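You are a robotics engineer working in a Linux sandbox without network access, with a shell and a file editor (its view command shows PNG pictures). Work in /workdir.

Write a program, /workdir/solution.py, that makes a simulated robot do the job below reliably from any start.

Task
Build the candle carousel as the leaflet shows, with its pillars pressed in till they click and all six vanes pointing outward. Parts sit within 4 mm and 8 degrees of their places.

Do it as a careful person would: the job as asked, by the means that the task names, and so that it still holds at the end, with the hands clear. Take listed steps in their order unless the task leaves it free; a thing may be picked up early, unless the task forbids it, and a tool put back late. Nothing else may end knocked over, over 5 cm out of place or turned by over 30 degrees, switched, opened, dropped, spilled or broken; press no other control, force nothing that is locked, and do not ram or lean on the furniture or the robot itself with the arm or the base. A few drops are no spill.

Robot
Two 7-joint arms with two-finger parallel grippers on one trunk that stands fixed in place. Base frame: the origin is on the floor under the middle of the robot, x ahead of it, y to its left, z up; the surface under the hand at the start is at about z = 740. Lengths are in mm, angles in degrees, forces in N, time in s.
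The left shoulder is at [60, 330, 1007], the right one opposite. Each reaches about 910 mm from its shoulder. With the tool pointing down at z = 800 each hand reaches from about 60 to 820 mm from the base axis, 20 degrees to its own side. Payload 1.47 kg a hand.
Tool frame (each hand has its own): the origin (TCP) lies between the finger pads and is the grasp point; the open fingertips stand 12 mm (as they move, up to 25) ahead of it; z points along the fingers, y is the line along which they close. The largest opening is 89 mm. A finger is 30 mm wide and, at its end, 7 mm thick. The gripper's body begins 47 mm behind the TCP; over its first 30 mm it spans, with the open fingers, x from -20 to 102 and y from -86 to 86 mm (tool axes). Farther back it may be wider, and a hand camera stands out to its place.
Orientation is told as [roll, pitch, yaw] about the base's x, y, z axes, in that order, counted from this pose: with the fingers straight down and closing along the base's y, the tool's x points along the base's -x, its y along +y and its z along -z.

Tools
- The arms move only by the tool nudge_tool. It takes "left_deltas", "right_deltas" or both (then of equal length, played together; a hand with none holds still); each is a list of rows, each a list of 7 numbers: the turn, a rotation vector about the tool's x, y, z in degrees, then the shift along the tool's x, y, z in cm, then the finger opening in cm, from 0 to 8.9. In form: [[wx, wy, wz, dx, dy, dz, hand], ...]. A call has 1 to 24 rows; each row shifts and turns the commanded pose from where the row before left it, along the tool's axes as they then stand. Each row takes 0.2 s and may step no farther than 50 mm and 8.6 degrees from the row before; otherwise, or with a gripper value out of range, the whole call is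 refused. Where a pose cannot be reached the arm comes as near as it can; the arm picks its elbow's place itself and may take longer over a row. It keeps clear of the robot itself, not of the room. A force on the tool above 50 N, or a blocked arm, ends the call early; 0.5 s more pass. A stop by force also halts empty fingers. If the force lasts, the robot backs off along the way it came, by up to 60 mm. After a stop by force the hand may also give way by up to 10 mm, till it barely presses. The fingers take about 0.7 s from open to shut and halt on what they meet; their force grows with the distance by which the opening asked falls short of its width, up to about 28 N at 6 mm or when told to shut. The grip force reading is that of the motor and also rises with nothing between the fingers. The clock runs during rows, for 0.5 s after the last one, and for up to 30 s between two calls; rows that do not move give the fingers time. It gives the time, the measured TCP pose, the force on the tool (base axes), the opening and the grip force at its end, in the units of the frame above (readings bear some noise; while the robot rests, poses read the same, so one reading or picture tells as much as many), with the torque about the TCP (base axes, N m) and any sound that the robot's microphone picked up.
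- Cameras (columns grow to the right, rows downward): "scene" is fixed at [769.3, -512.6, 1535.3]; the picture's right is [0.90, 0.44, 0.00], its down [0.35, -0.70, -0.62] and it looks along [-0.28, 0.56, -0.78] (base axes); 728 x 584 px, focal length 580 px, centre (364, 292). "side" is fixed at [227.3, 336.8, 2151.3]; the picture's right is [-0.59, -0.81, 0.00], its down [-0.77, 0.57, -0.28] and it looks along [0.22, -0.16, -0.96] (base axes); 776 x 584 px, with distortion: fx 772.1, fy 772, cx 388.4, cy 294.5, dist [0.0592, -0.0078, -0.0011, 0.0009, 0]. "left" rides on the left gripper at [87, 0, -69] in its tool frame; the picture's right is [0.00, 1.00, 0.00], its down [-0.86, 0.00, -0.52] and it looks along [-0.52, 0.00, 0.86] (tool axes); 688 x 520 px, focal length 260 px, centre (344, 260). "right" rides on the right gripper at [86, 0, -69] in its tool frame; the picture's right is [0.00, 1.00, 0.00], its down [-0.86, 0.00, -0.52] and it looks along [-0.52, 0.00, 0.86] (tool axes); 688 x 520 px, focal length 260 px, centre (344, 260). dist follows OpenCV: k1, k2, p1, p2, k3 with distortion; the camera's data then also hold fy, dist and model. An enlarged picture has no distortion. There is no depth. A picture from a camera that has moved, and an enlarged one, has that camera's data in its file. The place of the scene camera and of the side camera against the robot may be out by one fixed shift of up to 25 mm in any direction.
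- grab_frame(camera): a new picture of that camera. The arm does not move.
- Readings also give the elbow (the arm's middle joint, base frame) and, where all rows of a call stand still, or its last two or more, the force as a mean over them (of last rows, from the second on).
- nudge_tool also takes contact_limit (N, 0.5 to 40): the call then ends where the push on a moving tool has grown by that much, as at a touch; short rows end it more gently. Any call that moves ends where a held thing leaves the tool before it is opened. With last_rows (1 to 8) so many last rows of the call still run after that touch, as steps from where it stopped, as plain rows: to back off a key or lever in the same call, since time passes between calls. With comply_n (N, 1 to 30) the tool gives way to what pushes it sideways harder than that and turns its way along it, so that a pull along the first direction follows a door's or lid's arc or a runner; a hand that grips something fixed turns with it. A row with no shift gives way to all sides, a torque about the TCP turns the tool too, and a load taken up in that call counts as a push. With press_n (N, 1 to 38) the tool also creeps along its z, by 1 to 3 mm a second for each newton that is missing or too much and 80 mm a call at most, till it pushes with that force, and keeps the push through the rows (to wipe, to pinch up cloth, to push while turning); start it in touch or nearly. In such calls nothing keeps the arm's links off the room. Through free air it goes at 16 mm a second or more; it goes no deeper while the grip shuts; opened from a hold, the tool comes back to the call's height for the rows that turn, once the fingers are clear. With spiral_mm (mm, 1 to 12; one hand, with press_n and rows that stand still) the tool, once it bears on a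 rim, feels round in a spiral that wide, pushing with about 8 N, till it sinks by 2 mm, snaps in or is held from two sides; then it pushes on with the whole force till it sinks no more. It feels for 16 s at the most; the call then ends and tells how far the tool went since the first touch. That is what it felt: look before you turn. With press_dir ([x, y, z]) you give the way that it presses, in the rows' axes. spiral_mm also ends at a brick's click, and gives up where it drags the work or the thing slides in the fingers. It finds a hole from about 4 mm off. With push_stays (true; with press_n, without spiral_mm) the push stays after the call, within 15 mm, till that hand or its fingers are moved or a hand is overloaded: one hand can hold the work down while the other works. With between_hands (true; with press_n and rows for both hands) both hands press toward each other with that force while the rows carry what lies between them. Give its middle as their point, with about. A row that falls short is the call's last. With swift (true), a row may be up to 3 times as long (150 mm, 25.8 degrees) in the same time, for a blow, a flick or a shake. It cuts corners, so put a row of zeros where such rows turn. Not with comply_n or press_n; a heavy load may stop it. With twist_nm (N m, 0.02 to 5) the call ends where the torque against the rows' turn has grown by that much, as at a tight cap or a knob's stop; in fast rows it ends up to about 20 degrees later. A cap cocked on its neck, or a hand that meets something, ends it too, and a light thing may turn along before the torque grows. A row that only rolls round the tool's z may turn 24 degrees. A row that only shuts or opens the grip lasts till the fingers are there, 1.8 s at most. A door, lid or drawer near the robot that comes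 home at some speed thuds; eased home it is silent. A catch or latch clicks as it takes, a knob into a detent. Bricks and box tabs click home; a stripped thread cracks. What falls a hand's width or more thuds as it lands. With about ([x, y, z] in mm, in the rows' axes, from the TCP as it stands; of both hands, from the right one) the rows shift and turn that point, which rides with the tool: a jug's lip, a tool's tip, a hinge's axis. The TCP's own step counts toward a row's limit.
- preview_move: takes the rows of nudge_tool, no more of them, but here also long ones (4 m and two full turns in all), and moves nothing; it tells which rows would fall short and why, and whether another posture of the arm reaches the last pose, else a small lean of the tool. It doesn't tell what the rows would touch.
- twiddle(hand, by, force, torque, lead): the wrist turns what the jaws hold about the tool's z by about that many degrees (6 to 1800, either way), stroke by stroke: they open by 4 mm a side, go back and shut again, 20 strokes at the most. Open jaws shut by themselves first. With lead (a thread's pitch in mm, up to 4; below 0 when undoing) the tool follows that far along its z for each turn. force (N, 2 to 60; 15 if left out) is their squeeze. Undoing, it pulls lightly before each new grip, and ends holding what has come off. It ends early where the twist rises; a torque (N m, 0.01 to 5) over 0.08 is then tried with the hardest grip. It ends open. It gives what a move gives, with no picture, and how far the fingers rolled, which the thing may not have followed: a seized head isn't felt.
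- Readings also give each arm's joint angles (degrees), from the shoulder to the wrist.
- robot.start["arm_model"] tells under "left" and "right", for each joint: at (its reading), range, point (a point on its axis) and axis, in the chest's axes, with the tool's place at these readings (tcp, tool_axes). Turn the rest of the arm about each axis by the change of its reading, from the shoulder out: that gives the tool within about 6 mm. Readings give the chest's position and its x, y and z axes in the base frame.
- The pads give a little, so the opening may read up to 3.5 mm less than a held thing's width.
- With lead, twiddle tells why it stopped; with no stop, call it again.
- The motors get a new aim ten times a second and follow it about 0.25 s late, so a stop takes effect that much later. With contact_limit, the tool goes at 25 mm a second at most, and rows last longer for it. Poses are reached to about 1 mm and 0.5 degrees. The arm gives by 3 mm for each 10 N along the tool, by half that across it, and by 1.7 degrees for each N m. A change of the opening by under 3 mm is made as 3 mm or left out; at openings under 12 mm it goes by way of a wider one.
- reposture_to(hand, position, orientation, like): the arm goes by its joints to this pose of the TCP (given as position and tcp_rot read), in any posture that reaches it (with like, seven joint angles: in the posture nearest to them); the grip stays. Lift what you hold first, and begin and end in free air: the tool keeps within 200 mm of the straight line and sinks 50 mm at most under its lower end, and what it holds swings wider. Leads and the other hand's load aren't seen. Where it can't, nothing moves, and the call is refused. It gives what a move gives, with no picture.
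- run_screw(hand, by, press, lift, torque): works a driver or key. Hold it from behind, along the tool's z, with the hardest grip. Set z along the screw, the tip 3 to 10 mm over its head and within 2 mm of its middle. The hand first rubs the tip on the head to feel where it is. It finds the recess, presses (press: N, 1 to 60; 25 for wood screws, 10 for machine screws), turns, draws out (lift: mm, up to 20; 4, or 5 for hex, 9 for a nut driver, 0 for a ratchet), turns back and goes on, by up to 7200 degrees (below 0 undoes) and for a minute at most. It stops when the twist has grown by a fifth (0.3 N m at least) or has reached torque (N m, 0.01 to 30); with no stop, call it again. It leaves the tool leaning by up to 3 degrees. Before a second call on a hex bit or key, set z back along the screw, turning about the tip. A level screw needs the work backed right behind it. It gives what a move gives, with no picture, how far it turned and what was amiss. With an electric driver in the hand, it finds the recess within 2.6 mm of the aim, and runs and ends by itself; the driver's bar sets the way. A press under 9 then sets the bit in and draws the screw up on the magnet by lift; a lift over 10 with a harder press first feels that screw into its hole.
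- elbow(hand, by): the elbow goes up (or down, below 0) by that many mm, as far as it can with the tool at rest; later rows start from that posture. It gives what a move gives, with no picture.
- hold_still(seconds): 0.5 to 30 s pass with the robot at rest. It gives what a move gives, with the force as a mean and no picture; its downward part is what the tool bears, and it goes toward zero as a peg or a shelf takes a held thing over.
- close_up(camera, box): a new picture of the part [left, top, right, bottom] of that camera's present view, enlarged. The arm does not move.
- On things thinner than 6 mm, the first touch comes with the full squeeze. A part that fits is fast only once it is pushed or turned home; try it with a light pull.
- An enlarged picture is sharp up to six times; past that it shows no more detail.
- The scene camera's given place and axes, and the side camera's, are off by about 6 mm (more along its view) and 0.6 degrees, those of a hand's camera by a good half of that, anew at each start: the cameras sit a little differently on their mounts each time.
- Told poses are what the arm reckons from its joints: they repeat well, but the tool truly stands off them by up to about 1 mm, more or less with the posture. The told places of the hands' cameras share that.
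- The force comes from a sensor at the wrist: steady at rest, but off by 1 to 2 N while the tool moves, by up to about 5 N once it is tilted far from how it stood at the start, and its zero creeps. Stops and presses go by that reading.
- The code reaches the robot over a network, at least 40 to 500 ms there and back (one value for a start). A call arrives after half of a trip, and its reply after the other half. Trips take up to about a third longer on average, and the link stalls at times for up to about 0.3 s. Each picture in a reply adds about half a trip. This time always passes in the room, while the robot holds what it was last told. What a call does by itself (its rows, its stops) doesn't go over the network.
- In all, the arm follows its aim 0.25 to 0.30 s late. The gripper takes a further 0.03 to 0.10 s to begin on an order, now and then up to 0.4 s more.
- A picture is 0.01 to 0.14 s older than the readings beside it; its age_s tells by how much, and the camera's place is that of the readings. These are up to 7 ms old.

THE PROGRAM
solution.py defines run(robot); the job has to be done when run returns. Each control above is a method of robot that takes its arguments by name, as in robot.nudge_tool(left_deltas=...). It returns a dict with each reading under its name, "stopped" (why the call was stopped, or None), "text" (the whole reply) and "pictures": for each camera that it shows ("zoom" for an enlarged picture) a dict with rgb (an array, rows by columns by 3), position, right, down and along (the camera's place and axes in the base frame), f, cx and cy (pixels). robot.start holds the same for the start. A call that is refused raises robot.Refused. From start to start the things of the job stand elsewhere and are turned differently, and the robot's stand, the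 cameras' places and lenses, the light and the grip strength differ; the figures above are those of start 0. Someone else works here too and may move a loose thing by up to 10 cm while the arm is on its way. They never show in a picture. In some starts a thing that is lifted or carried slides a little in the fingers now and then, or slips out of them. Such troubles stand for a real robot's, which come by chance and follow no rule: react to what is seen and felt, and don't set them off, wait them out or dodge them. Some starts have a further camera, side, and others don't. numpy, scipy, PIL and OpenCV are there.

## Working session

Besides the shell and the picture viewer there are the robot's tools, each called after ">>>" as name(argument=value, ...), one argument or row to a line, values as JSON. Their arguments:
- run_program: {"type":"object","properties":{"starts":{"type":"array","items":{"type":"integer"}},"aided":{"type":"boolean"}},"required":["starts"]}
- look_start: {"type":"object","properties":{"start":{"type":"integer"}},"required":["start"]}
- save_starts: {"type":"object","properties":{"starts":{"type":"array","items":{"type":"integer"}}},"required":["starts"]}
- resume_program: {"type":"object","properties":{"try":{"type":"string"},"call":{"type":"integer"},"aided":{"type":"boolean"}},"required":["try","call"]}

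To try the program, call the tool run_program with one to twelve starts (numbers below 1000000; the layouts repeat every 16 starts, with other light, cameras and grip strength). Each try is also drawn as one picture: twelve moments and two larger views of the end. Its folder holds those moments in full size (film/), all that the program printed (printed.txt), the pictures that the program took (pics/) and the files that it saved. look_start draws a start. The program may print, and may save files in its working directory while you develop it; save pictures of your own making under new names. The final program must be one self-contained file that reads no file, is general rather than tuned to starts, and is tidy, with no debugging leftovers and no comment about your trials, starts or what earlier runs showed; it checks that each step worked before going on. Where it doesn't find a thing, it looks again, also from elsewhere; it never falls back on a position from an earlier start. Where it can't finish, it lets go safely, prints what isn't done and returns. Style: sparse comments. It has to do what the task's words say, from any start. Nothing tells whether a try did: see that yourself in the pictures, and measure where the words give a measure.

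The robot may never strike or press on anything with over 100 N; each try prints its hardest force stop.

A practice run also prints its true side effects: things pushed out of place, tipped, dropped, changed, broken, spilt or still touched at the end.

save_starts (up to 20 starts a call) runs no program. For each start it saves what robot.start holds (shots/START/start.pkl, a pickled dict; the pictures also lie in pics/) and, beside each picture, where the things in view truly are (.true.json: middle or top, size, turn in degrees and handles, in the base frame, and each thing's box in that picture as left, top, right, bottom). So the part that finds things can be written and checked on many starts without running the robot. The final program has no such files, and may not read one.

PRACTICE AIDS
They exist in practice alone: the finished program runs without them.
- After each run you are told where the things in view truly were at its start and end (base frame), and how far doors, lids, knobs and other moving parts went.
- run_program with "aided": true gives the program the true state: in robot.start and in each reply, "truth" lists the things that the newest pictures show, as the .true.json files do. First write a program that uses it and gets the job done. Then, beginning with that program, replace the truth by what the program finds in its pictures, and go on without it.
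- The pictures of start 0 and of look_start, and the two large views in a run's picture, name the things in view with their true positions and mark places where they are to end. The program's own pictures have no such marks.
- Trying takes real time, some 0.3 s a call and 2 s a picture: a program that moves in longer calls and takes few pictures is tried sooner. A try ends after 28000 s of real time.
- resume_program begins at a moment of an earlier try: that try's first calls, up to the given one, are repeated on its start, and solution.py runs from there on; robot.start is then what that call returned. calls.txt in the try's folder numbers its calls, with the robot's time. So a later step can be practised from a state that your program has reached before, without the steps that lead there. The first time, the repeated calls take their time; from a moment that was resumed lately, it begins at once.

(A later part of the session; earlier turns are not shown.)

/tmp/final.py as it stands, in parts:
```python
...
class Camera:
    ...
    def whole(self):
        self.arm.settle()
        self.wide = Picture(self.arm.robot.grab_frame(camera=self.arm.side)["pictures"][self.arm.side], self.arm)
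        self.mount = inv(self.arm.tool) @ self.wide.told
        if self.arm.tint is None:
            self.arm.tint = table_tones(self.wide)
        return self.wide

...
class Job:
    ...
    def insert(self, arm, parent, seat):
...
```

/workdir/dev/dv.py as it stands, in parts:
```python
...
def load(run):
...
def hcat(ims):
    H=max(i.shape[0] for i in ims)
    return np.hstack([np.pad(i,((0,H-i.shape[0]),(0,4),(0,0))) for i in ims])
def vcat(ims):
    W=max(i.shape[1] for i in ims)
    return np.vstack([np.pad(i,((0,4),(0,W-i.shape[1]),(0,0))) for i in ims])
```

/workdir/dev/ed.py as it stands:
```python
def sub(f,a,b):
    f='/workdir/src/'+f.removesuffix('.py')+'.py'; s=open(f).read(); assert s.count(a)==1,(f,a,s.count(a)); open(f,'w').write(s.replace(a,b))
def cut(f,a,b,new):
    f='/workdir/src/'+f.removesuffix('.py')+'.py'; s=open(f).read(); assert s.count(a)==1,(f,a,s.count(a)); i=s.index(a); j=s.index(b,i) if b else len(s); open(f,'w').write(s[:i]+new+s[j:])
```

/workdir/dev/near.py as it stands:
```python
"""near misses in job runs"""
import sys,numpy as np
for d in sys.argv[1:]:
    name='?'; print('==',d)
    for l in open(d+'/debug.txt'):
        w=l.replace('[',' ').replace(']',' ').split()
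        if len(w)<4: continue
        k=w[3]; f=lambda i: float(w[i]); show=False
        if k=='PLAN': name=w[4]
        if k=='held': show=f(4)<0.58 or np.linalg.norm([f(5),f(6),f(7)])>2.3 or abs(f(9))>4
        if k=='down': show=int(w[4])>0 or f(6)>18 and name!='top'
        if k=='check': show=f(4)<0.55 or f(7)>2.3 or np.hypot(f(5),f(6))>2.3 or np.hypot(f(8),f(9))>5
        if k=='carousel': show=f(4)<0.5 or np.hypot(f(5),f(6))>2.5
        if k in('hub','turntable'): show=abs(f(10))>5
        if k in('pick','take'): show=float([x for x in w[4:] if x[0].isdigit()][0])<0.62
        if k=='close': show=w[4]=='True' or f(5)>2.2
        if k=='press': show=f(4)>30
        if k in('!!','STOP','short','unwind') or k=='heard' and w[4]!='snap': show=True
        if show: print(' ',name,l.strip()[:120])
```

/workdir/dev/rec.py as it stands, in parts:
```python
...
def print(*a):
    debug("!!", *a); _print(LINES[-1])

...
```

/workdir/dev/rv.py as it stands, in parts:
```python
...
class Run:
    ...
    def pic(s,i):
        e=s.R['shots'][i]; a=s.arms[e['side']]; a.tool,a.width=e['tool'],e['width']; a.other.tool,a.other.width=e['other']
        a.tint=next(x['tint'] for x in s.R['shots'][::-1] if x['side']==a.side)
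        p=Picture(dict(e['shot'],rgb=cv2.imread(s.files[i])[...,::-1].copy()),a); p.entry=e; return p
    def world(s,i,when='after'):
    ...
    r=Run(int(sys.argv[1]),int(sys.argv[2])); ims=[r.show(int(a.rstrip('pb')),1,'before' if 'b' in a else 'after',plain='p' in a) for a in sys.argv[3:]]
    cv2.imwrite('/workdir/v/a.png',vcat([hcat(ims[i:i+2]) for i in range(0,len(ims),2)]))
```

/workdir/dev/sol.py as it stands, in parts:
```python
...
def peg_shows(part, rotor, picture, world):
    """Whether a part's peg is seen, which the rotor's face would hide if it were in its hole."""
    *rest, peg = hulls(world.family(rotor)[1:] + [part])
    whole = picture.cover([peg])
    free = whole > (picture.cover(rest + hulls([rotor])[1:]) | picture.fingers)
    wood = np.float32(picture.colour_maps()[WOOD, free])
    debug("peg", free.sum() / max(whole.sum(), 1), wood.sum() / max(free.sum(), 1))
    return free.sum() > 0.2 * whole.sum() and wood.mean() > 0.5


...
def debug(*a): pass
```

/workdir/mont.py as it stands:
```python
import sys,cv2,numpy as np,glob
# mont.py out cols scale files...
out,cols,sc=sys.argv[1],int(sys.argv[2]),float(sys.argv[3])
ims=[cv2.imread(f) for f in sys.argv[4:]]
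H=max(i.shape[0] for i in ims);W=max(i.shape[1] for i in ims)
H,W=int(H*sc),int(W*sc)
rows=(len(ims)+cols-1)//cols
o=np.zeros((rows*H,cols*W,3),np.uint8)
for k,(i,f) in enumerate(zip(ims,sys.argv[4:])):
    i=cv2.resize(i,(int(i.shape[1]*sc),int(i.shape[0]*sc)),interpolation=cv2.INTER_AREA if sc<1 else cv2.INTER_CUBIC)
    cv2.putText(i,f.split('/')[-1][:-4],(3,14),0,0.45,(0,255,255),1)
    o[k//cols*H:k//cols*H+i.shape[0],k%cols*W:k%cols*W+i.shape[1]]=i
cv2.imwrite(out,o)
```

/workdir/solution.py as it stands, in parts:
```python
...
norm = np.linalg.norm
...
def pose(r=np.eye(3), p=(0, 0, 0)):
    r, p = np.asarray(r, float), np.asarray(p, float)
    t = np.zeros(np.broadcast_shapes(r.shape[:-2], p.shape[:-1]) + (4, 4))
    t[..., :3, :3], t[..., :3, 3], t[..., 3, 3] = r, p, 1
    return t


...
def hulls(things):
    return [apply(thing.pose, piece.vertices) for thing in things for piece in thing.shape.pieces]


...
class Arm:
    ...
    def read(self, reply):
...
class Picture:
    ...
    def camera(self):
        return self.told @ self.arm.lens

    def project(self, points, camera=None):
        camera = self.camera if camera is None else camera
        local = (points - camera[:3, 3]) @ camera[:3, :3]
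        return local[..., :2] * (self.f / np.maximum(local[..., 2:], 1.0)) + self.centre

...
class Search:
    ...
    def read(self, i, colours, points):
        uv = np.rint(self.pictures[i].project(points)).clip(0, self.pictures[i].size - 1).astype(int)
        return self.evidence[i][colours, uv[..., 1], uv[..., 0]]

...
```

View /workdir/runs/045_start71/film/03_218s.png

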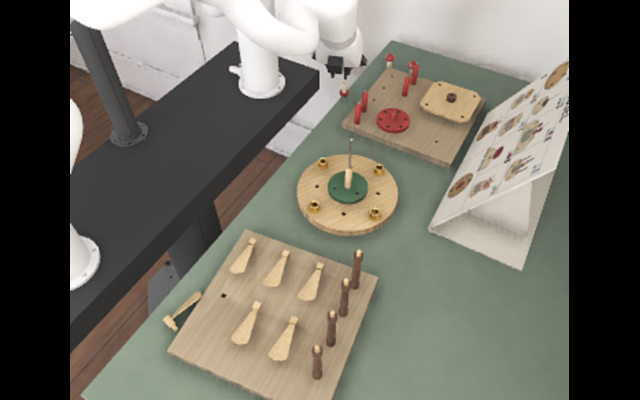

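```bash
cd /workdir && grep -n "PLAN toadstool" runs/016_start7/debug.txt runs/019_start23/debug.txt runs/022_start39/debug.txt | cut -c1-140; sed -n 119,125p runs/045_start71/calls.txt; python3 - <<'EOF'
import pickle
R=pickle.load(open('/workdir/runs/045_start71/rec.pkl','rb'))
row=R['log'][121][1]['right_deltas'][0]; print(row)
open('/workdir/dev/probe3.py','w').write('''import numpy as np
ROW = np.array(%r)
def run(robot):
    def show(r):
        g = robot.grab_frame(camera="right")
        print(r["clock"], r["right_position"], r["right_force"], r.get("heard"), [(t["middle"], t.get("tilt")) for t in g.get("truth", []) if "toadstool" in str(t.get("name")) and t["middle"][0] < 310] or str(g.get("truth"))[:200])
    show(robot.start)
    for i in range(3):
        show(robot.nudge_tool(right_deltas=[(ROW / 15).tolist()[:6] + [ROW[6]]] * 5))
    show(robot.hold_still(seconds=1.5))
''' % (row,))
EOF
cp dev/probe3.py solution.py
```

```text
runs/016_start7/debug.txt:12: 149.3 c109 p20 PLAN toadstool right 17.63 15.00 [273. 397. 794.  17. -24.  35.] True
runs/016_start7/debug.txt:15: 181.1 c127 p20 PLAN toadstool right 18.16 15.00 [ 270.  395.  792.   17.  -24. -145.] True
runs/016_start7/debug.txt:18: 200.1 c142 p20 PLAN toadstool right 18.25 15.00 [276. 395. 789.  28.  11. -70.] True
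runs/016_start7/debug.txt:36: 300.7 c181 p25 PLAN toadstool left 4.28 24.00 [392. 571. 792.  -6.  -3. 117.] False
runs/016_start7/debug.txt:39: 329.0 c195 p28 PLAN toadstool left 18.03 15.00 [ 428.  606.  771.   -4.    4. -130.] True
runs/016_start7/debug.txt:57: 413.1 c235 p33 PLAN toadstool left 3.28 24.00 [325. 577. 791.  -7.  -1.  97.] False
runs/019_start23/debug.txt:15: 187.1 c113 p21 PLAN toadstool right 17.09 15.00 [276. 397. 794.  29.   8. 105.] True
runs/019_start23/debug.txt:39: 288.3 c161 p27 PLAN toadstool left 4.20 24.00 [393. 571. 792.  -5.  -4. 122.] False
runs/019_start23/debug.txt:57: 330.8 c183 p31 PLAN toadstool left 3.83 24.00 [325. 577. 787.  -7.  -2. 108.] False
runs/022_start39/debug.txt:15: 193.4 c112 p21 PLAN toadstool left 18.43 15.00 [ 277.  400.  795.   -6.   30. -169.] True
runs/022_start39/debug.txt:39: 285.5 c154 p27 PLAN toadstool left 4.10 24.00 [393. 572. 792.  -5.  -3. 115.] False
runs/022_start39/debug.txt:57: 331.4 c177 p31 PLAN toadstool left 3.26 24.00 [323. 577. 787.  -7.  -4. 118.] False
119 212.1 s elbow
120 212.4 s preview_move
121 217.9 s nudge_tool
122 219.4 s nudge_tool
123 220.5 s hold_still
124 220.5 s close_up
125 222.6 s elbow
[0.27116172050997894, 1.0632217427811437, -0.9655435124857249, 1.314803420216856, 0.9207199925899715, 4.180135811966568, 2.4]
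```

>>> resume_program(
  try="045_start71",
  call=121,
  aided=true,
)

```text
start 71: the program crashed; ended at 218 s after 1 calls; force stops 0; side effects: none; picture: runs/046_start71/film.png
truly, at the start (base frame, mm): carousel base middle [444.0, 97.0, 758.0], turned -113.0 degrees; green turntable middle [555.0, 338.0, 823.0], turned -90.0 degrees; red toadstool middle [395.0, 568.0, 763.0], turned -47.0 degrees; red toadstool middle [327.0, 569.0, 763.0], turned -73.0 degrees; red toadstool middle [275.0, 399.0, 763.0], turned -119.0 degrees; carousel top plate middle [535.0, 482.0, 777.0], turned -90.0 degrees; red fan hub middle [438.0, 348.0, 774.0], turned -90.0 degrees; fan vane middle [358.0, -154.0, 763.0], turned -83.0 degrees; fan vane middle [325.0, -289.0, 750.0], turned 77.0 degrees; fan vane middle [428.0, -145.0, 763.0], turned -83.0 degrees; fan vane middle [442.0, -259.0, 763.0], turned -83.0 degrees; fan vane middle [497.0, -136.0, 763.0], turned -83.0 degrees; fan vane middle [512.0, -250.0, 763.0], turned -83.0 degrees; thin red candle middle [420.0, 520.0, 779.0], turned -90.0 degrees; thin red candle middle [420.0, 462.0, 779.0], turned -90.0 degrees; thin red candle middle [356.0, 352.0, 779.0], turned -90.0 degrees
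truly, at the end (base frame, mm): carousel base middle [444.0, 97.0, 758.0], turned -113.0 degrees; green turntable middle [444.0, 97.0, 827.0], turned 15.0 degrees; red toadstool middle [395.0, 568.0, 763.0], turned -47.0 degrees; red toadstool middle [327.0, 569.0, 763.0], turned -73.0 degrees; red toadstool middle [275.0, 399.0, 763.0], turned -119.0 degrees; carousel top plate middle [535.0, 482.0, 777.0], turned -90.0 degrees; red fan hub middle [438.0, 348.0, 774.0], turned -90.0 degrees; fan vane middle [358.0, -154.0, 763.0], turned -83.0 degrees; fan vane middle [325.0, -289.0, 750.0], turned 77.0 degrees; fan vane middle [428.0, -145.0, 763.0], turned -83.0 degrees; fan vane middle [442.0, -259.0, 763.0], turned -83.0 degrees; fan vane middle [497.0, -136.0, 763.0], turned -83.0 degrees; fan vane middle [512.0, -250.0, 763.0], turned -83.0 degrees; thin red candle middle [420.0, 520.0, 779.0], turned -90.0 degrees; thin red candle middle [420.0, 462.0, 779.0], turned -90.0 degrees; thin red candle middle [356.0, 352.0, 779.0], turned -90.0 degrees
Traceback (most recent call last):
  File "solution.py", line 7, in run
    show(robot.start)
    ~~~~^^^^^^^^^^^^^
  File "solution.py", line 6, in show
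    print(r["clock"], r["right_position"], r["right_force"], r.get("heard"), [(t["middle"], t.get("tilt")) for t in g.get("truth", []) if "toadstool" in str(t.get("name")) and t["middle"][0] < 310] or str(g.get("truth"))[:200])
                                                                                                                                                                                ~^^^^^^^^^^
KeyError: 'middle'
```

```bash
cd /workdir && head -c 700 shots/7/pics/*scene.true.json; python3 - <<'EOF'
s=open('/workdir/dev/probe3.py').read()
a=s.index('[(t["middle"]'); b=s.index('\n',a)
s=s[:a]+'[str(t)[:130] for t in g.get("truth", []) if "toadstool" in str(t.get("name"))][-1:])'+s[b:]
open('/workdir/dev/probe3.py','w').write(s)
EOF
cp dev/probe3.py solution.py
```

```text
{"time_s": 0.0, "things": [{"name": "carousel base", "centre": [444.0, 97.0, 758.0], "size": [216.0, 216.0, 36.0], "yaw": -113.0, "tilt": 0, "foot_top_z": [740.0, 776.0], "box": [303, 217, 441, 331]}, {"name": "green turntable", "centre": [555.0, 338.0, 823.0], "size": [86.0, 86.0, 161.0], "yaw": -90.0, "tilt": 0, "foot_top_z": [742.0, 903.0], "box": [288, 93, 337, 178]}, {"name": "red toadstool", "centre": [395.0, 568.0, 763.0], "size": [25.0, 25.0, 47.0], "yaw": -47.0, "tilt": 0, "foot_top_z": [740.0, 787.0], "box": [151, 134, 166, 155]}, {"name": "red toadstool", "centre": [327.0, 569.0, 763.0], "size": [25.0, 25.0, 47.0], "yaw": -73.0, "tilt": 0, "foot_top_z": [740.0, 787.0], "box": [119
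```

>>> resume_program(
  try="045_start71",
  call=121,
  aided=true,
)

```text
start 71: the program ran to its end; ended at 225 s after 9 calls; force stops 0; side effects: pyramid toadstool2 on the floor; picture: runs/047_start71/film.png
truly, at the start (base frame, mm): carousel base middle [444.0, 97.0, 758.0], turned -113.0 degrees; green turntable middle [555.0, 338.0, 823.0], turned -90.0 degrees; red toadstool middle [395.0, 568.0, 763.0], turned -47.0 degrees; red toadstool middle [327.0, 569.0, 763.0], turned -73.0 degrees; red toadstool middle [275.0, 399.0, 763.0], turned -119.0 degrees; carousel top plate middle [535.0, 482.0, 777.0], turned -90.0 degrees; red fan hub middle [438.0, 348.0, 774.0], turned -90.0 degrees; fan vane middle [358.0, -154.0, 763.0], turned -83.0 degrees; fan vane middle [325.0, -289.0, 750.0], turned 77.0 degrees; fan vane middle [428.0, -145.0, 763.0], turned -83.0 degrees; fan vane middle [442.0, -259.0, 763.0], turned -83.0 degrees; fan vane middle [497.0, -136.0, 763.0], turned -83.0 degrees; fan vane middle [512.0, -250.0, 763.0], turned -83.0 degrees; thin red candle middle [420.0, 520.0, 779.0], turned -90.0 degrees; thin red candle middle [420.0, 462.0, 779.0], turned -90.0 degrees; thin red candle middle [356.0, 352.0, 779.0], turned -90.0 degrees
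truly, at the end (base frame, mm): carousel base middle [444.0, 97.0, 758.0], turned -113.0 degrees; green turntable middle [444.0, 97.0, 827.0], turned 15.0 degrees; red toadstool middle [395.0, 568.0, 763.0], turned -47.0 degrees; red toadstool middle [327.0, 569.0, 763.0], turned -73.0 degrees; red toadstool middle [168.0, 416.0, 10.0], turned 90.0 degrees; carousel top plate middle [535.0, 482.0, 777.0], turned -90.0 degrees; red fan hub middle [438.0, 348.0, 774.0], turned -90.0 degrees; fan vane middle [358.0, -154.0, 763.0], turned -83.0 degrees; fan vane middle [325.0, -289.0, 750.0], turned 77.0 degrees; fan vane middle [428.0, -145.0, 763.0], turned -83.0 degrees; fan vane middle [442.0, -259.0, 763.0], turned -83.0 degrees; fan vane middle [497.0, -136.0, 763.0], turned -83.0 degrees; fan vane middle [512.0, -250.0, 763.0], turned -83.0 degrees; thin red candle middle [420.0, 520.0, 779.0], turned -90.0 degrees; thin red candle middle [420.0, 462.0, 779.0], turned -90.0 degrees; thin red candle middle [356.0, 352.0, 779.0], turned -90.0 degrees
217.9 [287.3, 342.4, 863.1] [0.0, -0.6, -0.3] None ["{'name': 'red toadstool', 'centre': [275.0, 399.0, 763.0], 'size': [25.0, 25.0, 47.0], 'yaw': -119.0, 'tilt': 180, 'foot_top_z': ["]
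219.5 [286.8, 353.5, 853.2] [-0.5, -0.2, -0.2] None ["{'name': 'red toadstool', 'centre': [275.0, 399.0, 763.0], 'size': [25.0, 25.0, 47.0], 'yaw': -119.0, 'tilt': 180, 'foot_top_z': ["]
221.2 [285.9, 364.6, 843.2] [-0.2, 0.1, -0.4] None ["{'name': 'red toadstool', 'centre': [262.0, 402.0, 740.0], 'size': [25.0, 25.0, 47.0], 'yaw': -30.0, 'tilt': 36, 'foot_top_z': [71"]
222.9 [284.8, 375.7, 832.8] [-0.3, -0.3, -0.1] thud ["{'name': 'red toadstool', 'centre': [168.0, 416.0, 10.0], 'size': [25.0, 25.0, 47.0], 'yaw': 90.0, 'tilt': 78, 'foot_top_z': [-12."]
225.1 [284.8, 375.5, 832.9] [-0.3, -0.3, 0.0] None ["{'name': 'red toadstool', 'centre': [168.0, 416.0, 10.0], 'size': [25.0, 25.0, 47.0], 'yaw': 90.0, 'tilt': 78, 'foot_top_z': [-12."]
```

```bash
cd /workdir && cp keep/final_034.py solution.py; cd dev && cat > t40.py <<'EOF'
from rv import *
ims=[]
for s in (64,66,69,70,72):
    r=Run(45,s)
    for l in open(r.d+'/debug.txt'):
        x=l.split()
        if x[3]=='peg':
            i=int(x[2][1:]); w=r.world(i,'before'); p=r.pic(i); t=next(t for t in w.things if t.hand)
            im=p.rgb[...,::-1].copy(); uv=p.project(hulls([t])[-1]); cv2.polylines(im,[cv2.convexHull(np.int32(uv))],True,(255,255,0),1)
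            c=uv.mean(0); h=22*p.f/norm(t.pose[:3,3]-p.camera[:3,3])
            k=80/h; im=cv2.warpAffine(im,np.float32([[k,0,80-k*c[0]],[0,k,80-k*c[1]]]),(160,160),flags=cv2.INTER_AREA)
            cv2.putText(im,'%d/%d %s %s'%(s,i,x[4],x[5]),(2,12),0,.42,(0,255,255),1); ims.append(im)
cv2.imwrite('/workdir/v/a.png',vcat([hcat(ims[i:i+9]) for i in range(0,len(ims),9)]))
EOF
OPENBLAS_NUM_THREADS=1 python3 t40.py
```

```text
(no output)
```

View /workdir/v/a.png

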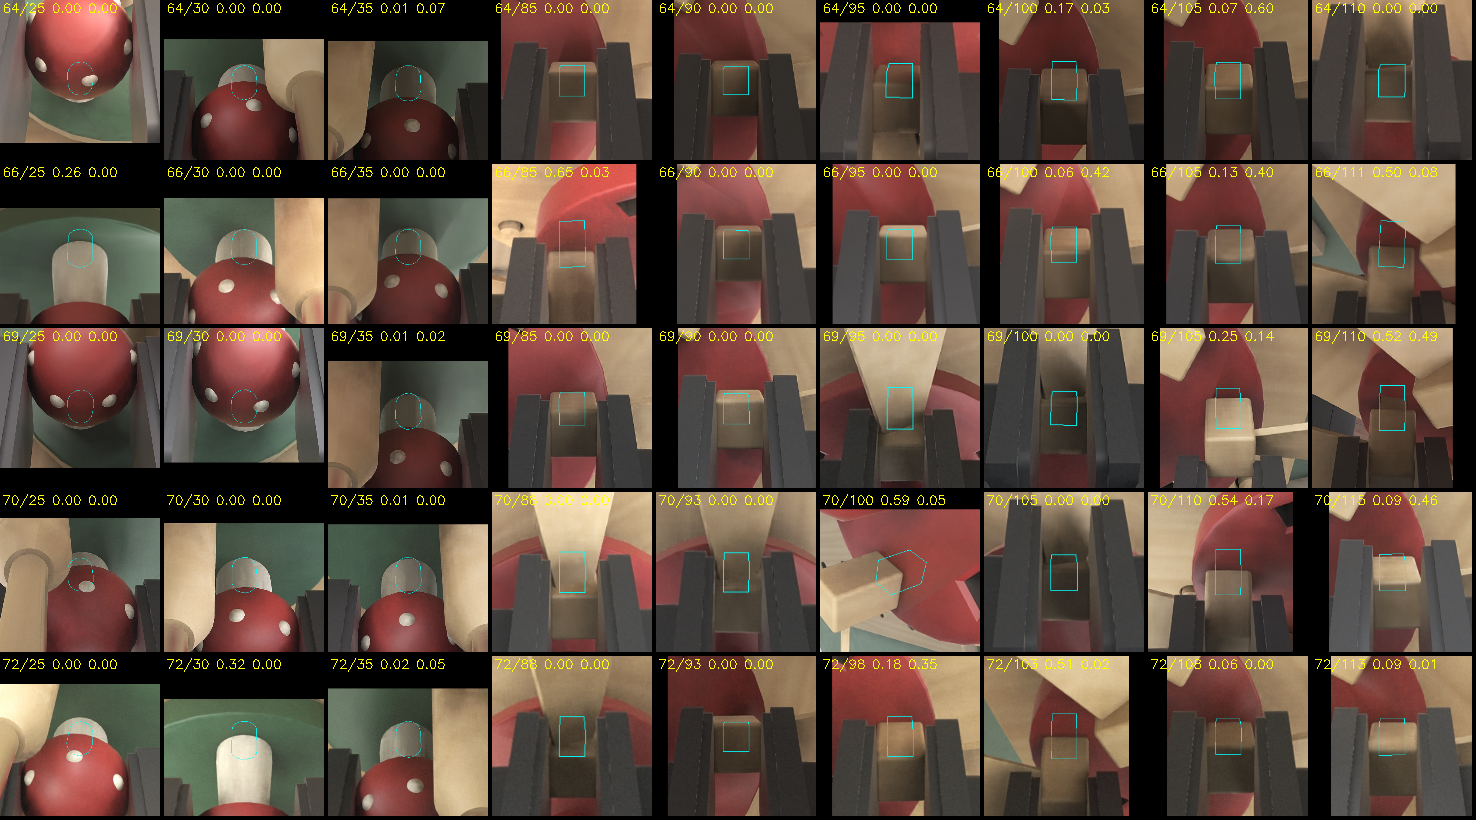

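```bash
cd /workdir && python3 - <<'EOF'
import sys; sys.path.insert(0,'dev')
from ed import *
sub('70_fit','free.sum() > 0.2 * whole.sum() and wood.mean() > 0.5','free.sum() > 0.3 * whole.sum() and wood.mean() > 0.7')
EOF
python3 dev/final.py /workdir/solution.py; cp -r src src_048; cp solution.py keep/final_048.py; grep -n "debug\|#D\|open(\|truth\|pickle" solution.py; wc solution.py; diff keep/final_034.py solution.py; python3 -m pyflakes solution.py 2>&1 | head; python3 dev/near.py runs/045_start* 2>&1 | tail -20 | cut -c1-160
```

```text
2395 lines, longest 120 over 140: 0
1702:def ways_to_the_open(arm, part):
1717:    ways, tolls = ways_to_the_open(arm, part)
  2394  14801 124865 solution.py
605,607c605,607
<     def fingers(self, opening):
<         self.opening = float(np.clip(opening, 0, WIDE_OPEN))
<         return self.nudge(self.rows(np.array([self.tool] * 2)))
---
>     def fingers(self, *openings):
>         self.opening = float(openings[-1])
>         return self.nudge([[0.0] * 6 + [float(opening) / 10] for opening in openings])
1132a1133,1141
> def peg_shows(part, rotor, picture, world):
>     """Whether a part's peg is seen, which the rotor's face would hide if it were in its hole."""
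>     *rest, peg = hulls(world.family(rotor)[1:] + [part])
>     whole = picture.cover([peg])
>     free = whole > (picture.cover(rest + hulls([rotor])[1:]) | picture.fingers)
>     wood = np.float32(picture.colour_maps()[WOOD, free])
>     return free.sum() > 0.3 * whole.sum() and wood.mean() > 0.7
> 
> 
1428c1437
<         tests = [(width + 1.6, 0, shape.sparse, 0.3), (width + 1.6, 0, shape.cloud[::2], 0.3)]
---
>         tests = [(width + 0.7, 0, points, 0.3) for points in (shape.sparse, shape.cloud)]
2032c2041
<         seat = self.parent.pose @ self.seat
---
>         seat, hold = self.parent.pose @ self.seat, arm.hold
2039a2049,2050
>         if apart(hold, arm.hold)[1] > 15:
>             raise Setback("the %s has swung in the fingers" % self.shape.name)
2054a2066,2071
>     def on_the_rim(self):
>         """Whether the hand has only gone down because a rotor has tipped or the part has swung in the fingers."""
>         if self.parent.shape is BASE:
>             return False
>         return peg_shows(self.part, self.parent, self.eyes.snap(self.arm, self.part), self.arm.world)
> 
2059c2076
<         for _ in range(attempts):
---
>         for attempt in range(attempts):
2066,2067c2083,2085
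<             if slack / 2 < self.height() < above - 1:
<                 arm.glide(shifted(arm.tool, -(self.height() + 5) * Z), step=0.7, contact_limit=9.0)
---
>             stuck = self.height()
>             if slack / 2 < stuck < above - 1:
>                 arm.glide(shifted(arm.tool, -(stuck + 5) * Z), step=0.7, contact_limit=9.0)
2068a2087,2088
>                 if (attempt or stuck > 3) and self.on_the_rim():
>                     break
2167,2169c2187,2190
<         opening = arm.opening
<         arm.fingers(0)
<         if not -1.5 < arm.width - grasp.width < 3.5:
---
>         # A pause just short of the part lets the pads meet it softly.
>         opening, pause = arm.opening, [grasp.width + 1.5] if grasp.width > 6 else []
>         reply = arm.fingers(*pause, 0)
>         if reply["stopped"] or not -1.5 < arm.width - grasp.width < 3.5:
python3.13: No module named pyflakes
  toadstool 405.0 c248 p45 short right [-133.   22.  155.  148.   37.   14.  -93.] [ 504. -148. 1006.   32.  -32. -100.] [ 504. -145
  toadstool 509.3 c331 p61 !! Setback: a toadstool was not found
  toadstool 677.6 c459 p85 !! Setback: a toadstool was not found
  toadstool 844.4 c585 p109 !! Setback: a toadstool was not found
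  toadstool 1006.3 c710 p133 !! Setback: a toadstool was not found
  toadstool 1171.4 c838 p157 !! Setback: a toadstool was not found
  toadstool 1438.3 c1014 p189 !! Setback: a toadstool was not found
  toadstool 1621.5 c1149 p213 !! Setback: a toadstool was not found
  toadstool 1800.6 c1281 p237 !! Setback: a toadstool was not found
  toadstool 1987.0 c1417 p261 !! Setback: a toadstool was not found
  toadstool 2170.7 c1551 p285 !! Setback: a toadstool was not found
  toadstool 2178.7 c1554 p285 !! Not done: toadstool (1 not in place, 0 not clicked)
  toadstool 2178.7 c1554 p285 !! Not done: pillar (4 not in place, 0 not clicked)
  toadstool 2178.7 c1554 p285 !! Not done: top plate (1 not in place, 0 not clicked)
  toadstool 2178.7 c1554 p285 !! Not done: candle (4 not in place, 0 not clicked)
  toadstool 2178.7 c1554 p285 !! Not done: hub (1 not in place, 0 not clicked)
  toadstool 2178.7 c1554 p285 !! Not done: vane (6 not in place, 0 not clicked)
== runs/045_start72
  vane 1086.7 c513 p85 held 0.78 [-0.9  0.2  3.1] [-0.2 -0.8  0.5] 1
  vane 1451.9 c691 p117 !! The carousel is built.
```

>>> run_program(
  starts=[73,74,75,76,77,78],
)

```text
start 73: the program ran to its end; ended at 1555 s after 734 calls; force stops 0; side effects: none; picture: runs/048_start73/film.png
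truly, at the start (base frame, mm): carousel base middle [504.0, 135.0, 758.0], turned -87.0 degrees; green turntable middle [566.0, 321.0, 823.0], turned -93.0 degrees; red toadstool middle [410.0, 570.0, 750.0], turned 171.0 degrees; red toadstool middle [316.0, 507.0, 763.0], turned 25.0 degrees; red toadstool middle [317.0, 295.0, 763.0], turned 127.0 degrees; carousel top plate middle [554.0, 465.0, 777.0], turned -93.0 degrees; red fan hub middle [449.0, 337.0, 774.0], turned -93.0 degrees; fan vane middle [339.0, -58.0, 752.0], turned 15.0 degrees; fan vane middle [350.0, -250.0, 763.0], turned -97.0 degrees; fan vane middle [434.0, -144.0, 763.0], turned -97.0 degrees; fan vane middle [420.0, -258.0, 763.0], turned -97.0 degrees; fan vane middle [503.0, -153.0, 763.0], turned -97.0 degrees; fan vane middle [489.0, -267.0, 763.0], turned -97.0 degrees; thin red candle middle [441.0, 510.0, 779.0], turned -93.0 degrees; thin red candle middle [438.0, 452.0, 779.0], turned -93.0 degrees; thin red candle middle [368.0, 346.0, 779.0], turned -93.0 degrees
truly, at the end (base frame, mm): carousel base middle [504.0, 134.0, 758.0], turned -87.0 degrees; green turntable middle [505.0, 134.0, 827.0], turned 97.0 degrees; red toadstool middle [522.0, 112.0, 787.0], turned -177.0 degrees; red toadstool middle [515.0, 160.0, 787.0], turned 34.0 degrees; red toadstool middle [477.0, 131.0, 787.0], turned 178.0 degrees; carousel top plate middle [505.0, 134.0, 876.0], turned 3.0 degrees; red fan hub middle [505.0, 134.0, 913.0], turned -130.0 degrees; fan vane middle [526.0, 73.0, 912.0], turned -70.0 degrees; fan vane middle [568.0, 123.0, 912.0], turned -10.0 degrees; fan vane middle [483.0, 194.0, 912.0], turned 110.0 degrees; fan vane middle [441.0, 145.0, 912.0], turned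 170.0 degrees; fan vane middle [546.0, 183.0, 912.0], turned 50.0 degrees; fan vane middle [463.0, 85.0, 912.0], turned -130.0 degrees; thin red candle middle [509.0, 47.0, 797.0], turned -70.0 degrees; thin red candle middle [416.0, 130.0, 797.0], turned 125.0 degrees; thin red candle middle [500.0, 222.0, 797.0], turned -1.0 degrees
Setback: the toadstool has to be grasped in another way
The carousel is built.

start 74: the program ran to its end; ended at 1351 s after 672 calls; force stops 0; side effects: none; picture: runs/048_start74/film.png
truly, at the start (base frame, mm): carousel base middle [524.0, 11.0, 758.0], turned -99.0 degrees; green turntable middle [577.0, 236.0, 823.0], turned -97.0 degrees; red toadstool middle [405.0, 440.0, 772.0], turned -97.0 degrees; red toadstool middle [363.0, 424.0, 763.0], turned -106.0 degrees; red toadstool middle [317.0, 267.0, 763.0], turned -52.0 degrees; carousel top plate middle [574.0, 382.0, 777.0], turned -97.0 degrees; red fan hub middle [445.0, 219.0, 774.0], turned -94.0 degrees; fan vane middle [336.0, -151.0, 755.0], turned -53.0 degrees; fan vane middle [449.0, -415.0, 755.0], turned 110.0 degrees; fan vane middle [431.0, -204.0, 763.0], turned -92.0 degrees; fan vane middle [428.0, -319.0, 763.0], turned -92.0 degrees; fan vane middle [336.0, -290.0, 755.0], turned 13.0 degrees; fan vane middle [498.0, -321.0, 763.0], turned -92.0 degrees; thin red candle middle [465.0, 433.0, 779.0], turned -97.0 degrees; thin red candle middle [458.0, 376.0, 779.0], turned -97.0 degrees; thin red candle middle [381.0, 274.0, 779.0], turned -97.0 degrees
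truly, at the end (base frame, mm): carousel base middle [524.0, 11.0, 758.0], turned -99.0 degrees; green turntable middle [524.0, 11.0, 827.0], turned -129.0 degrees; red toadstool middle [498.0, 2.0, 787.0], turned 108.0 degrees; red toadstool middle [545.0, -6.0, 787.0], turned -153.0 degrees; red toadstool middle [528.0, 39.0, 787.0], turned 107.0 degrees; carousel top plate middle [524.0, 11.0, 876.0], turned -9.0 degrees; red fan hub middle [524.0, 11.0, 913.0], turned -144.0 degrees; fan vane middle [472.0, -27.0, 912.0], turned -144.0 degrees; fan vane middle [516.0, 75.0, 912.0], turned 96.0 degrees; fan vane middle [575.0, 49.0, 912.0], turned 36.0 degrees; fan vane middle [531.0, -53.0, 912.0], turned -84.0 degrees; fan vane middle [582.0, -15.0, 912.0], turned -24.0 degrees; fan vane middle [465.0, 37.0, 912.0], turned 156.0 degrees; thin red candle middle [611.0, -2.0, 797.0], turned -48.0 degrees; thin red candle middle [510.0, -75.0, 797.0], turned 28.0 degrees; thin red candle middle [437.0, 25.0, 797.0], turned 83.0 degrees
Setback: the toadstool is no longer where it was
The carousel is built.

start 75: the program ran to its end; ended at 1336 s after 650 calls; force stops 0; side effects: none; picture: runs/048_start75/film.png
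truly, at the start (base frame, mm): carousel base middle [556.0, 105.0, 758.0], turned -92.0 degrees; green turntable middle [638.0, 355.0, 823.0], turned -81.0 degrees; red toadstool middle [416.0, 503.0, 772.0], turned -81.0 degrees; red toadstool middle [367.0, 438.0, 763.0], turned -120.0 degrees; red toadstool middle [435.0, 388.0, 772.0], turned -81.0 degrees; carousel top plate middle [595.0, 494.0, 777.0], turned -81.0 degrees; red fan hub middle [521.0, 346.0, 774.0], turned -81.0 degrees; fan vane middle [393.0, -37.0, 752.0], turned 7.0 degrees; fan vane middle [379.0, -236.0, 755.0], turned -57.0 degrees; fan vane middle [483.0, -131.0, 763.0], turned -94.0 degrees; fan vane middle [475.0, -246.0, 763.0], turned -94.0 degrees; fan vane middle [553.0, -136.0, 763.0], turned -94.0 degrees; fan vane middle [544.0, -251.0, 763.0], turned -94.0 degrees; thin red candle middle [476.0, 513.0, 779.0], turned -81.0 degrees; thin red candle middle [485.0, 455.0, 779.0], turned -81.0 degrees; thin red candle middle [440.0, 337.0, 779.0], turned -81.0 degrees
truly, at the end (base frame, mm): carousel base middle [556.0, 105.0, 758.0], turned -93.0 degrees; green turntable middle [555.0, 106.0, 827.0], turned 15.0 degrees; red toadstool middle [548.0, 132.0, 787.0], turned 19.0 degrees; red toadstool middle [582.0, 98.0, 787.0], turned -81.0 degrees; red toadstool middle [536.0, 86.0, 787.0], turned -163.0 degrees; carousel top plate middle [556.0, 106.0, 876.0], turned -3.0 degrees; red fan hub middle [555.0, 106.0, 913.0], turned -106.0 degrees; fan vane middle [600.0, 59.0, 912.0], turned -46.0 degrees; fan vane middle [493.0, 90.0, 912.0], turned -166.0 degrees; fan vane middle [511.0, 152.0, 912.0], turned 134.0 degrees; fan vane middle [537.0, 44.0, 912.0], turned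 -106.0 degrees; fan vane middle [618.0, 121.0, 912.0], turned 14.0 degrees; fan vane middle [573.0, 167.0, 912.0], turned 74.0 degrees; thin red candle middle [560.0, 193.0, 797.0], turned 38.0 degrees; thin red candle middle [644.0, 102.0, 797.0], turned 4.0 degrees; thin red candle middle [468.0, 110.0, 797.0], turned 151.0 degrees
The carousel is built.

start 76: the program ran to its end; ended at 1486 s after 709 calls; force stops 0; side effects: none; picture: runs/048_start76/film.png
truly, at the start (base frame, mm): carousel base middle [572.0, 120.0, 758.0], turned -103.0 degrees; green turntable middle [616.0, 350.0, 823.0], turned -88.0 degrees; red toadstool middle [489.0, 584.0, 750.0], turned 160.0 degrees; red toadstool middle [384.0, 615.0, 763.0], turned 41.0 degrees; red toadstool middle [377.0, 419.0, 763.0], turned 123.0 degrees; carousel top plate middle [589.0, 493.0, 777.0], turned -88.0 degrees; red fan hub middle [498.0, 355.0, 774.0], turned -88.0 degrees; fan vane middle [384.0, -157.0, 763.0], turned -81.0 degrees; fan vane middle [402.0, -270.0, 763.0], turned -81.0 degrees; fan vane middle [519.0, -51.0, 752.0], turned -15.0 degrees; fan vane middle [471.0, -259.0, 763.0], turned -81.0 degrees; fan vane middle [522.0, -135.0, 763.0], turned -81.0 degrees; fan vane middle [604.0, -347.0, 752.0], turned 158.0 degrees; thin red candle middle [473.0, 526.0, 779.0], turned -88.0 degrees; thin red candle middle [475.0, 468.0, 779.0], turned -88.0 degrees; thin red candle middle [416.0, 356.0, 779.0], turned -88.0 degrees
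truly, at the end (base frame, mm): carousel base middle [572.0, 120.0, 758.0], turned -103.0 degrees; green turntable middle [572.0, 120.0, 827.0], turned 45.0 degrees; red toadstool middle [565.0, 93.0, 787.0], turned 81.0 degrees; red toadstool middle [552.0, 139.0, 787.0], turned 153.0 degrees; red toadstool middle [599.0, 127.0, 787.0], turned 109.0 degrees; carousel top plate middle [572.0, 120.0, 876.0], turned -103.0 degrees; red fan hub middle [572.0, 119.0, 913.0], turned 38.0 degrees; fan vane middle [581.0, 56.0, 912.0], turned -82.0 degrees; fan vane middle [521.0, 80.0, 912.0], turned -142.0 degrees; fan vane middle [513.0, 144.0, 912.0], turned 158.0 degrees; fan vane middle [563.0, 183.0, 912.0], turned 98.0 degrees; fan vane middle [623.0, 159.0, 912.0], turned 38.0 degrees; fan vane middle [632.0, 95.0, 912.0], turned -22.0 degrees; thin red candle middle [553.0, 34.0, 797.0], turned 177.0 degrees; thin red candle middle [658.0, 100.0, 797.0], turned -109.0 degrees; thin red candle middle [486.0, 139.0, 797.0], turned 76.0 degrees
Setback: the toadstool has to be grasped in another way
The carousel is built.

start 77: the program ran to its end; ended at 1477 s after 634 calls; force stops 0; side effects: none; picture: runs/048_start77/film.png
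truly, at the start (base frame, mm): carousel base middle [650.0, 99.0, 758.0], turned -91.0 degrees; green turntable middle [716.0, 324.0, 823.0], turned -90.0 degrees; red toadstool middle [541.0, 569.0, 763.0], turned -104.0 degrees; red toadstool middle [522.0, 449.0, 772.0], turned -90.0 degrees; red toadstool middle [467.0, 534.0, 763.0], turned -139.0 degrees; carousel top plate middle [697.0, 468.0, 777.0], turned -90.0 degrees; red fan hub middle [598.0, 304.0, 774.0], turned -23.0 degrees; fan vane middle [487.0, -69.0, 755.0], turned 21.0 degrees; fan vane middle [527.0, -286.0, 755.0], turned 75.0 degrees; fan vane middle [647.0, -323.0, 752.0], turned 152.0 degrees; fan vane middle [594.0, -215.0, 763.0], turned -88.0 degrees; fan vane middle [660.0, -97.0, 763.0], turned -88.0 degrees; fan vane middle [664.0, -212.0, 763.0], turned -88.0 degrees; thin red candle middle [583.0, 507.0, 779.0], turned -90.0 degrees; thin red candle middle [582.0, 449.0, 779.0], turned -90.0 degrees; thin red candle middle [517.0, 339.0, 779.0], turned -90.0 degrees
truly, at the end (base frame, mm): carousel base middle [650.0, 99.0, 758.0], turned -91.0 degrees; green turntable middle [650.0, 99.0, 827.0], turned -19.0 degrees; red toadstool middle [622.0, 93.0, 787.0], turned -42.0 degrees; red toadstool middle [659.0, 125.0, 787.0], turned 60.0 degrees; red toadstool middle [668.0, 78.0, 787.0], turned 46.0 degrees; carousel top plate middle [650.0, 98.0, 876.0], turned 179.0 degrees; red fan hub middle [650.0, 99.0, 913.0], turned 151.0 degrees; fan vane middle [594.0, 130.0, 912.0], turned 151.0 degrees; fan vane middle [651.0, 35.0, 912.0], turned -89.0 degrees; fan vane middle [706.0, 67.0, 912.0], turned -29.0 degrees; fan vane middle [649.0, 163.0, 912.0], turned 91.0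 degrees; fan vane middle [595.0, 66.0, 912.0], turned -149.0 degrees; fan vane middle [705.0, 132.0, 912.0], turned 31.0 degrees; thin red candle middle [651.0, 187.0, 797.0], turned -149.0 degrees; thin red candle middle [648.0, 11.0, 797.0], turned -117.0 degrees; thin red candle middle [738.0, 97.0, 797.0], turned 148.0 degrees
The carousel is built.

start 78: the program ran to its end; ended at 1224 s after 613 calls; force stops 0; side effects: none; picture: runs/048_start78/film.png
truly, at the start (base frame, mm): carousel base middle [570.0, 144.0, 758.0], turned -81.0 degrees; green turntable middle [632.0, 365.0, 823.0], turned -93.0 degrees; red toadstool middle [402.0, 482.0, 763.0], turned 179.0 degrees; red toadstool middle [413.0, 679.0, 750.0], turned -162.0 degrees; red toadstool middle [509.0, 619.0, 763.0], turned -11.0 degrees; carousel top plate middle [618.0, 510.0, 777.0], turned -93.0 degrees; red fan hub middle [515.0, 381.0, 774.0], turned -93.0 degrees; fan vane middle [375.0, -106.0, 752.0], turned 57.0 degrees; fan vane middle [405.0, -210.0, 763.0], turned -102.0 degrees; fan vane middle [497.0, -112.0, 763.0], turned -102.0 degrees; fan vane middle [474.0, -224.0, 763.0], turned -102.0 degrees; fan vane middle [566.0, -126.0, 763.0], turned -102.0 degrees; fan vane middle [542.0, -239.0, 763.0], turned -102.0 degrees; thin red candle middle [505.0, 553.0, 779.0], turned -93.0 degrees; thin red candle middle [503.0, 495.0, 779.0], turned -93.0 degrees; thin red candle middle [434.0, 389.0, 779.0], turned -93.0 degrees
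truly, at the end (base frame, mm): carousel base middle [570.0, 144.0, 758.0], turned -82.0 degrees; green turntable middle [571.0, 144.0, 827.0], turned -62.0 degrees; red toadstool middle [547.0, 159.0, 787.0], turned 171.0 degrees; red toadstool middle [595.0, 157.0, 787.0], turned 119.0 degrees; red toadstool middle [569.0, 116.0, 787.0], turned 130.0 degrees; carousel top plate middle [571.0, 144.0, 876.0], turned -172.0 degrees; red fan hub middle [571.0, 144.0, 913.0], turned -129.0 degrees; fan vane middle [507.0, 155.0, 912.0], turned 171.0 degrees; fan vane middle [548.0, 204.0, 912.0], turned 111.0 degrees; fan vane middle [530.0, 95.0, 912.0], turned -129.0 degrees; fan vane middle [634.0, 133.0, 912.0], turned -9.0 degrees; fan vane middle [611.0, 194.0, 912.0], turned 51.0 degrees; fan vane middle [593.0, 84.0, 912.0], turned -69.0 degrees; thin red candle middle [657.0, 157.0, 797.0], turned -93.0 degrees; thin red candle middle [558.0, 231.0, 797.0], turned -51.0 degrees; thin red candle middle [483.0, 131.0, 797.0], turned 143.0 degrees
The carousel is built.
```

```bash
cd /workdir; cmp solution.py keep/final_048.py && echo same; ls runs | tail -8; python3 mont.py v/a.png 3 0.8 runs/048_start*/film/11_*.png
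```

```text
same
046_start71
047_start71
048_start73
048_start74
048_start75
048_start76
048_start77
048_start78
```

View /workdir/v/a.png

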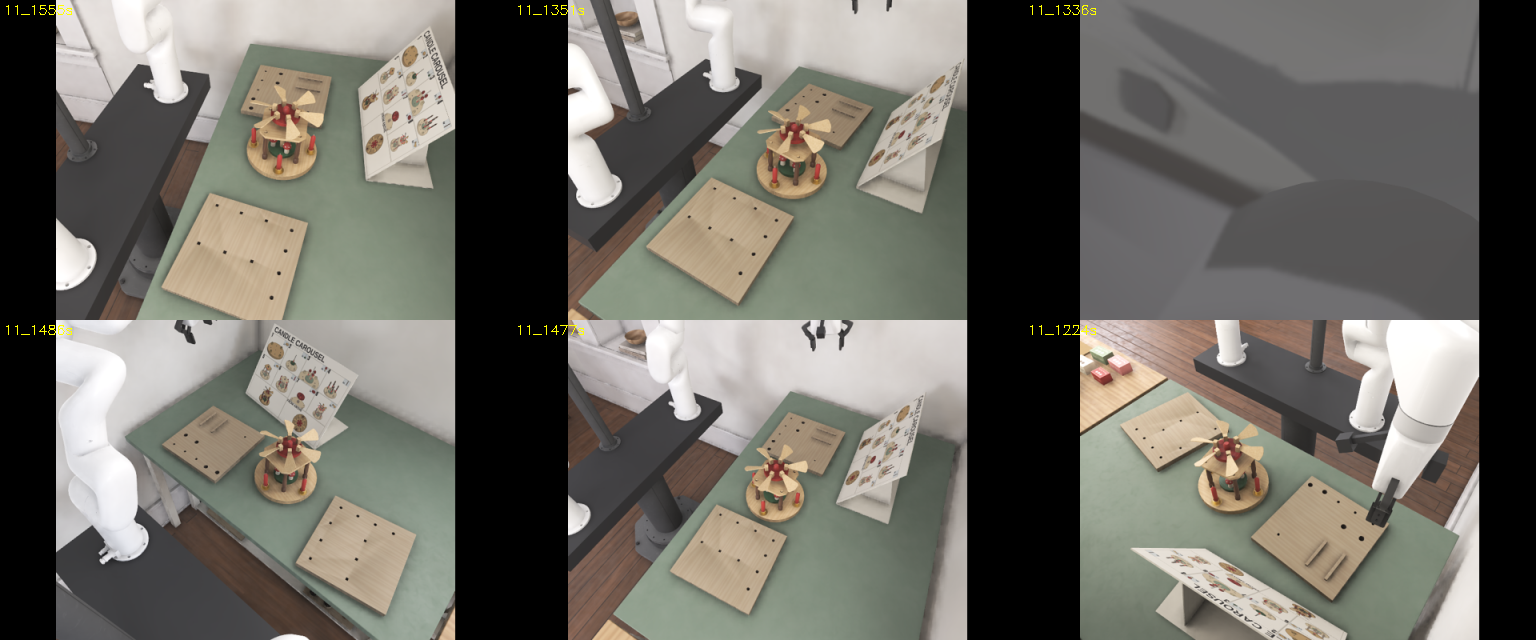

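View /workdir/runs/048_start75/film.png

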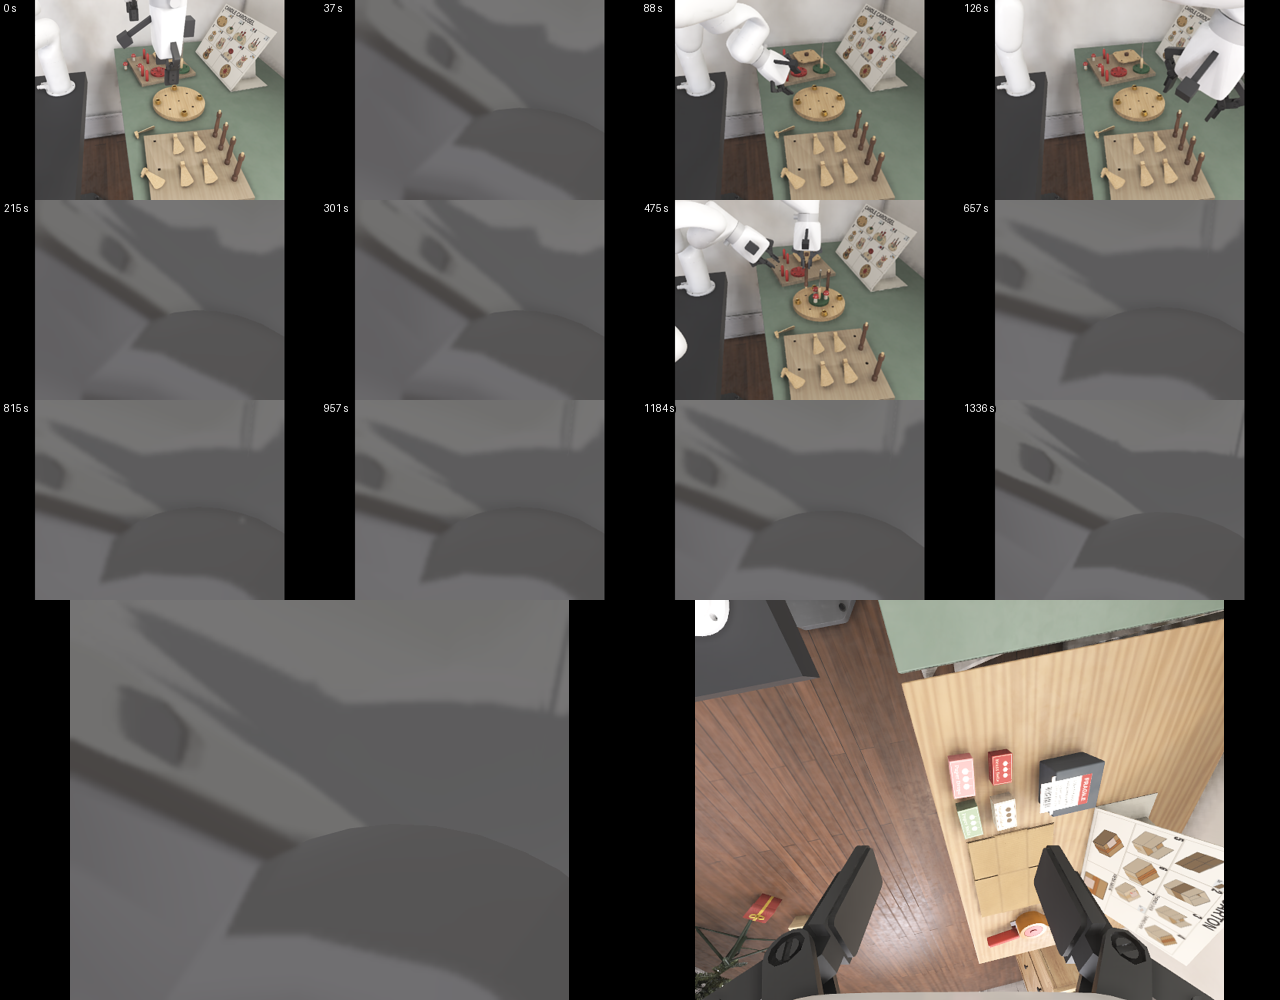

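```bash
cd /workdir && cat runs/048_start75/pics/000_scene.json; echo; for s in 73 74 75 76 77 78; do ls runs/048_start$s/pics/*zoom.png | sort -t/ -k4 -n | tail -2; done > v/l.txt; python3 mont.py v/b.png 4 0.55 $(cat v/l.txt); for d in runs/04[58]_start* runs/03[34]_start*; do python3 -c "
import json,sys;print('$d'[-7:],json.load(open('$d/pics/000_scene.json'))['position'],end='; ')"; done
```

```text
{"position": [322.3, -648.1, 1355.6], "right": [0.9783, -0.2073, 0.0], "down": [-0.1246, -0.5879, -0.7993], "along": [0.1657, 0.782, -0.6009], "f": 684.0, "cx": 364.0, "cy": 292.0, "age_s": 0.065}
start64 [814.2, -476.1, 1550.6]; start66 [871.6, -297.8, 1611.6]; start69 [1024.8, -474.6, 1432.5]; start70 [-73.4, -673.5, 1494.5]; start71 [711.3, -468.1, 1503.0]; start72 [828.1, -911.5, 1741.2]; start73 [551.7, -523.1, 1521.8]; start74 [795.0, -645.2, 1517.0]; start75 [322.3, -648.1, 1355.6]; start76 [-19.0, -267.8, 1673.4]; start77 [888.2, -431.8, 1636.0]; start78 [986.5, 650.4, 1597.9]; start48 [974.0, -500.2, 1409.9]; start50 [886.8, -539.5, 1922.6]; start53 [943.5, -570.4, 1921.1]; start55 [28.3, -329.8, 1636.6]; start57 [780.4, 526.7, 1653.8]; start59 [957.5, -494.2, 1391.2]; start60 [869.6, -556.4, 1496.0]; start62 [832.9, -555.4, 1370.8]; start63 [301.3, -521.3, 1901.0]; start65 [624.2, -687.9, 1403.0]; start67 [1076.5, -479.1, 1540.5]; start68 [483.8, -692.0, 1558.4]; 
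```

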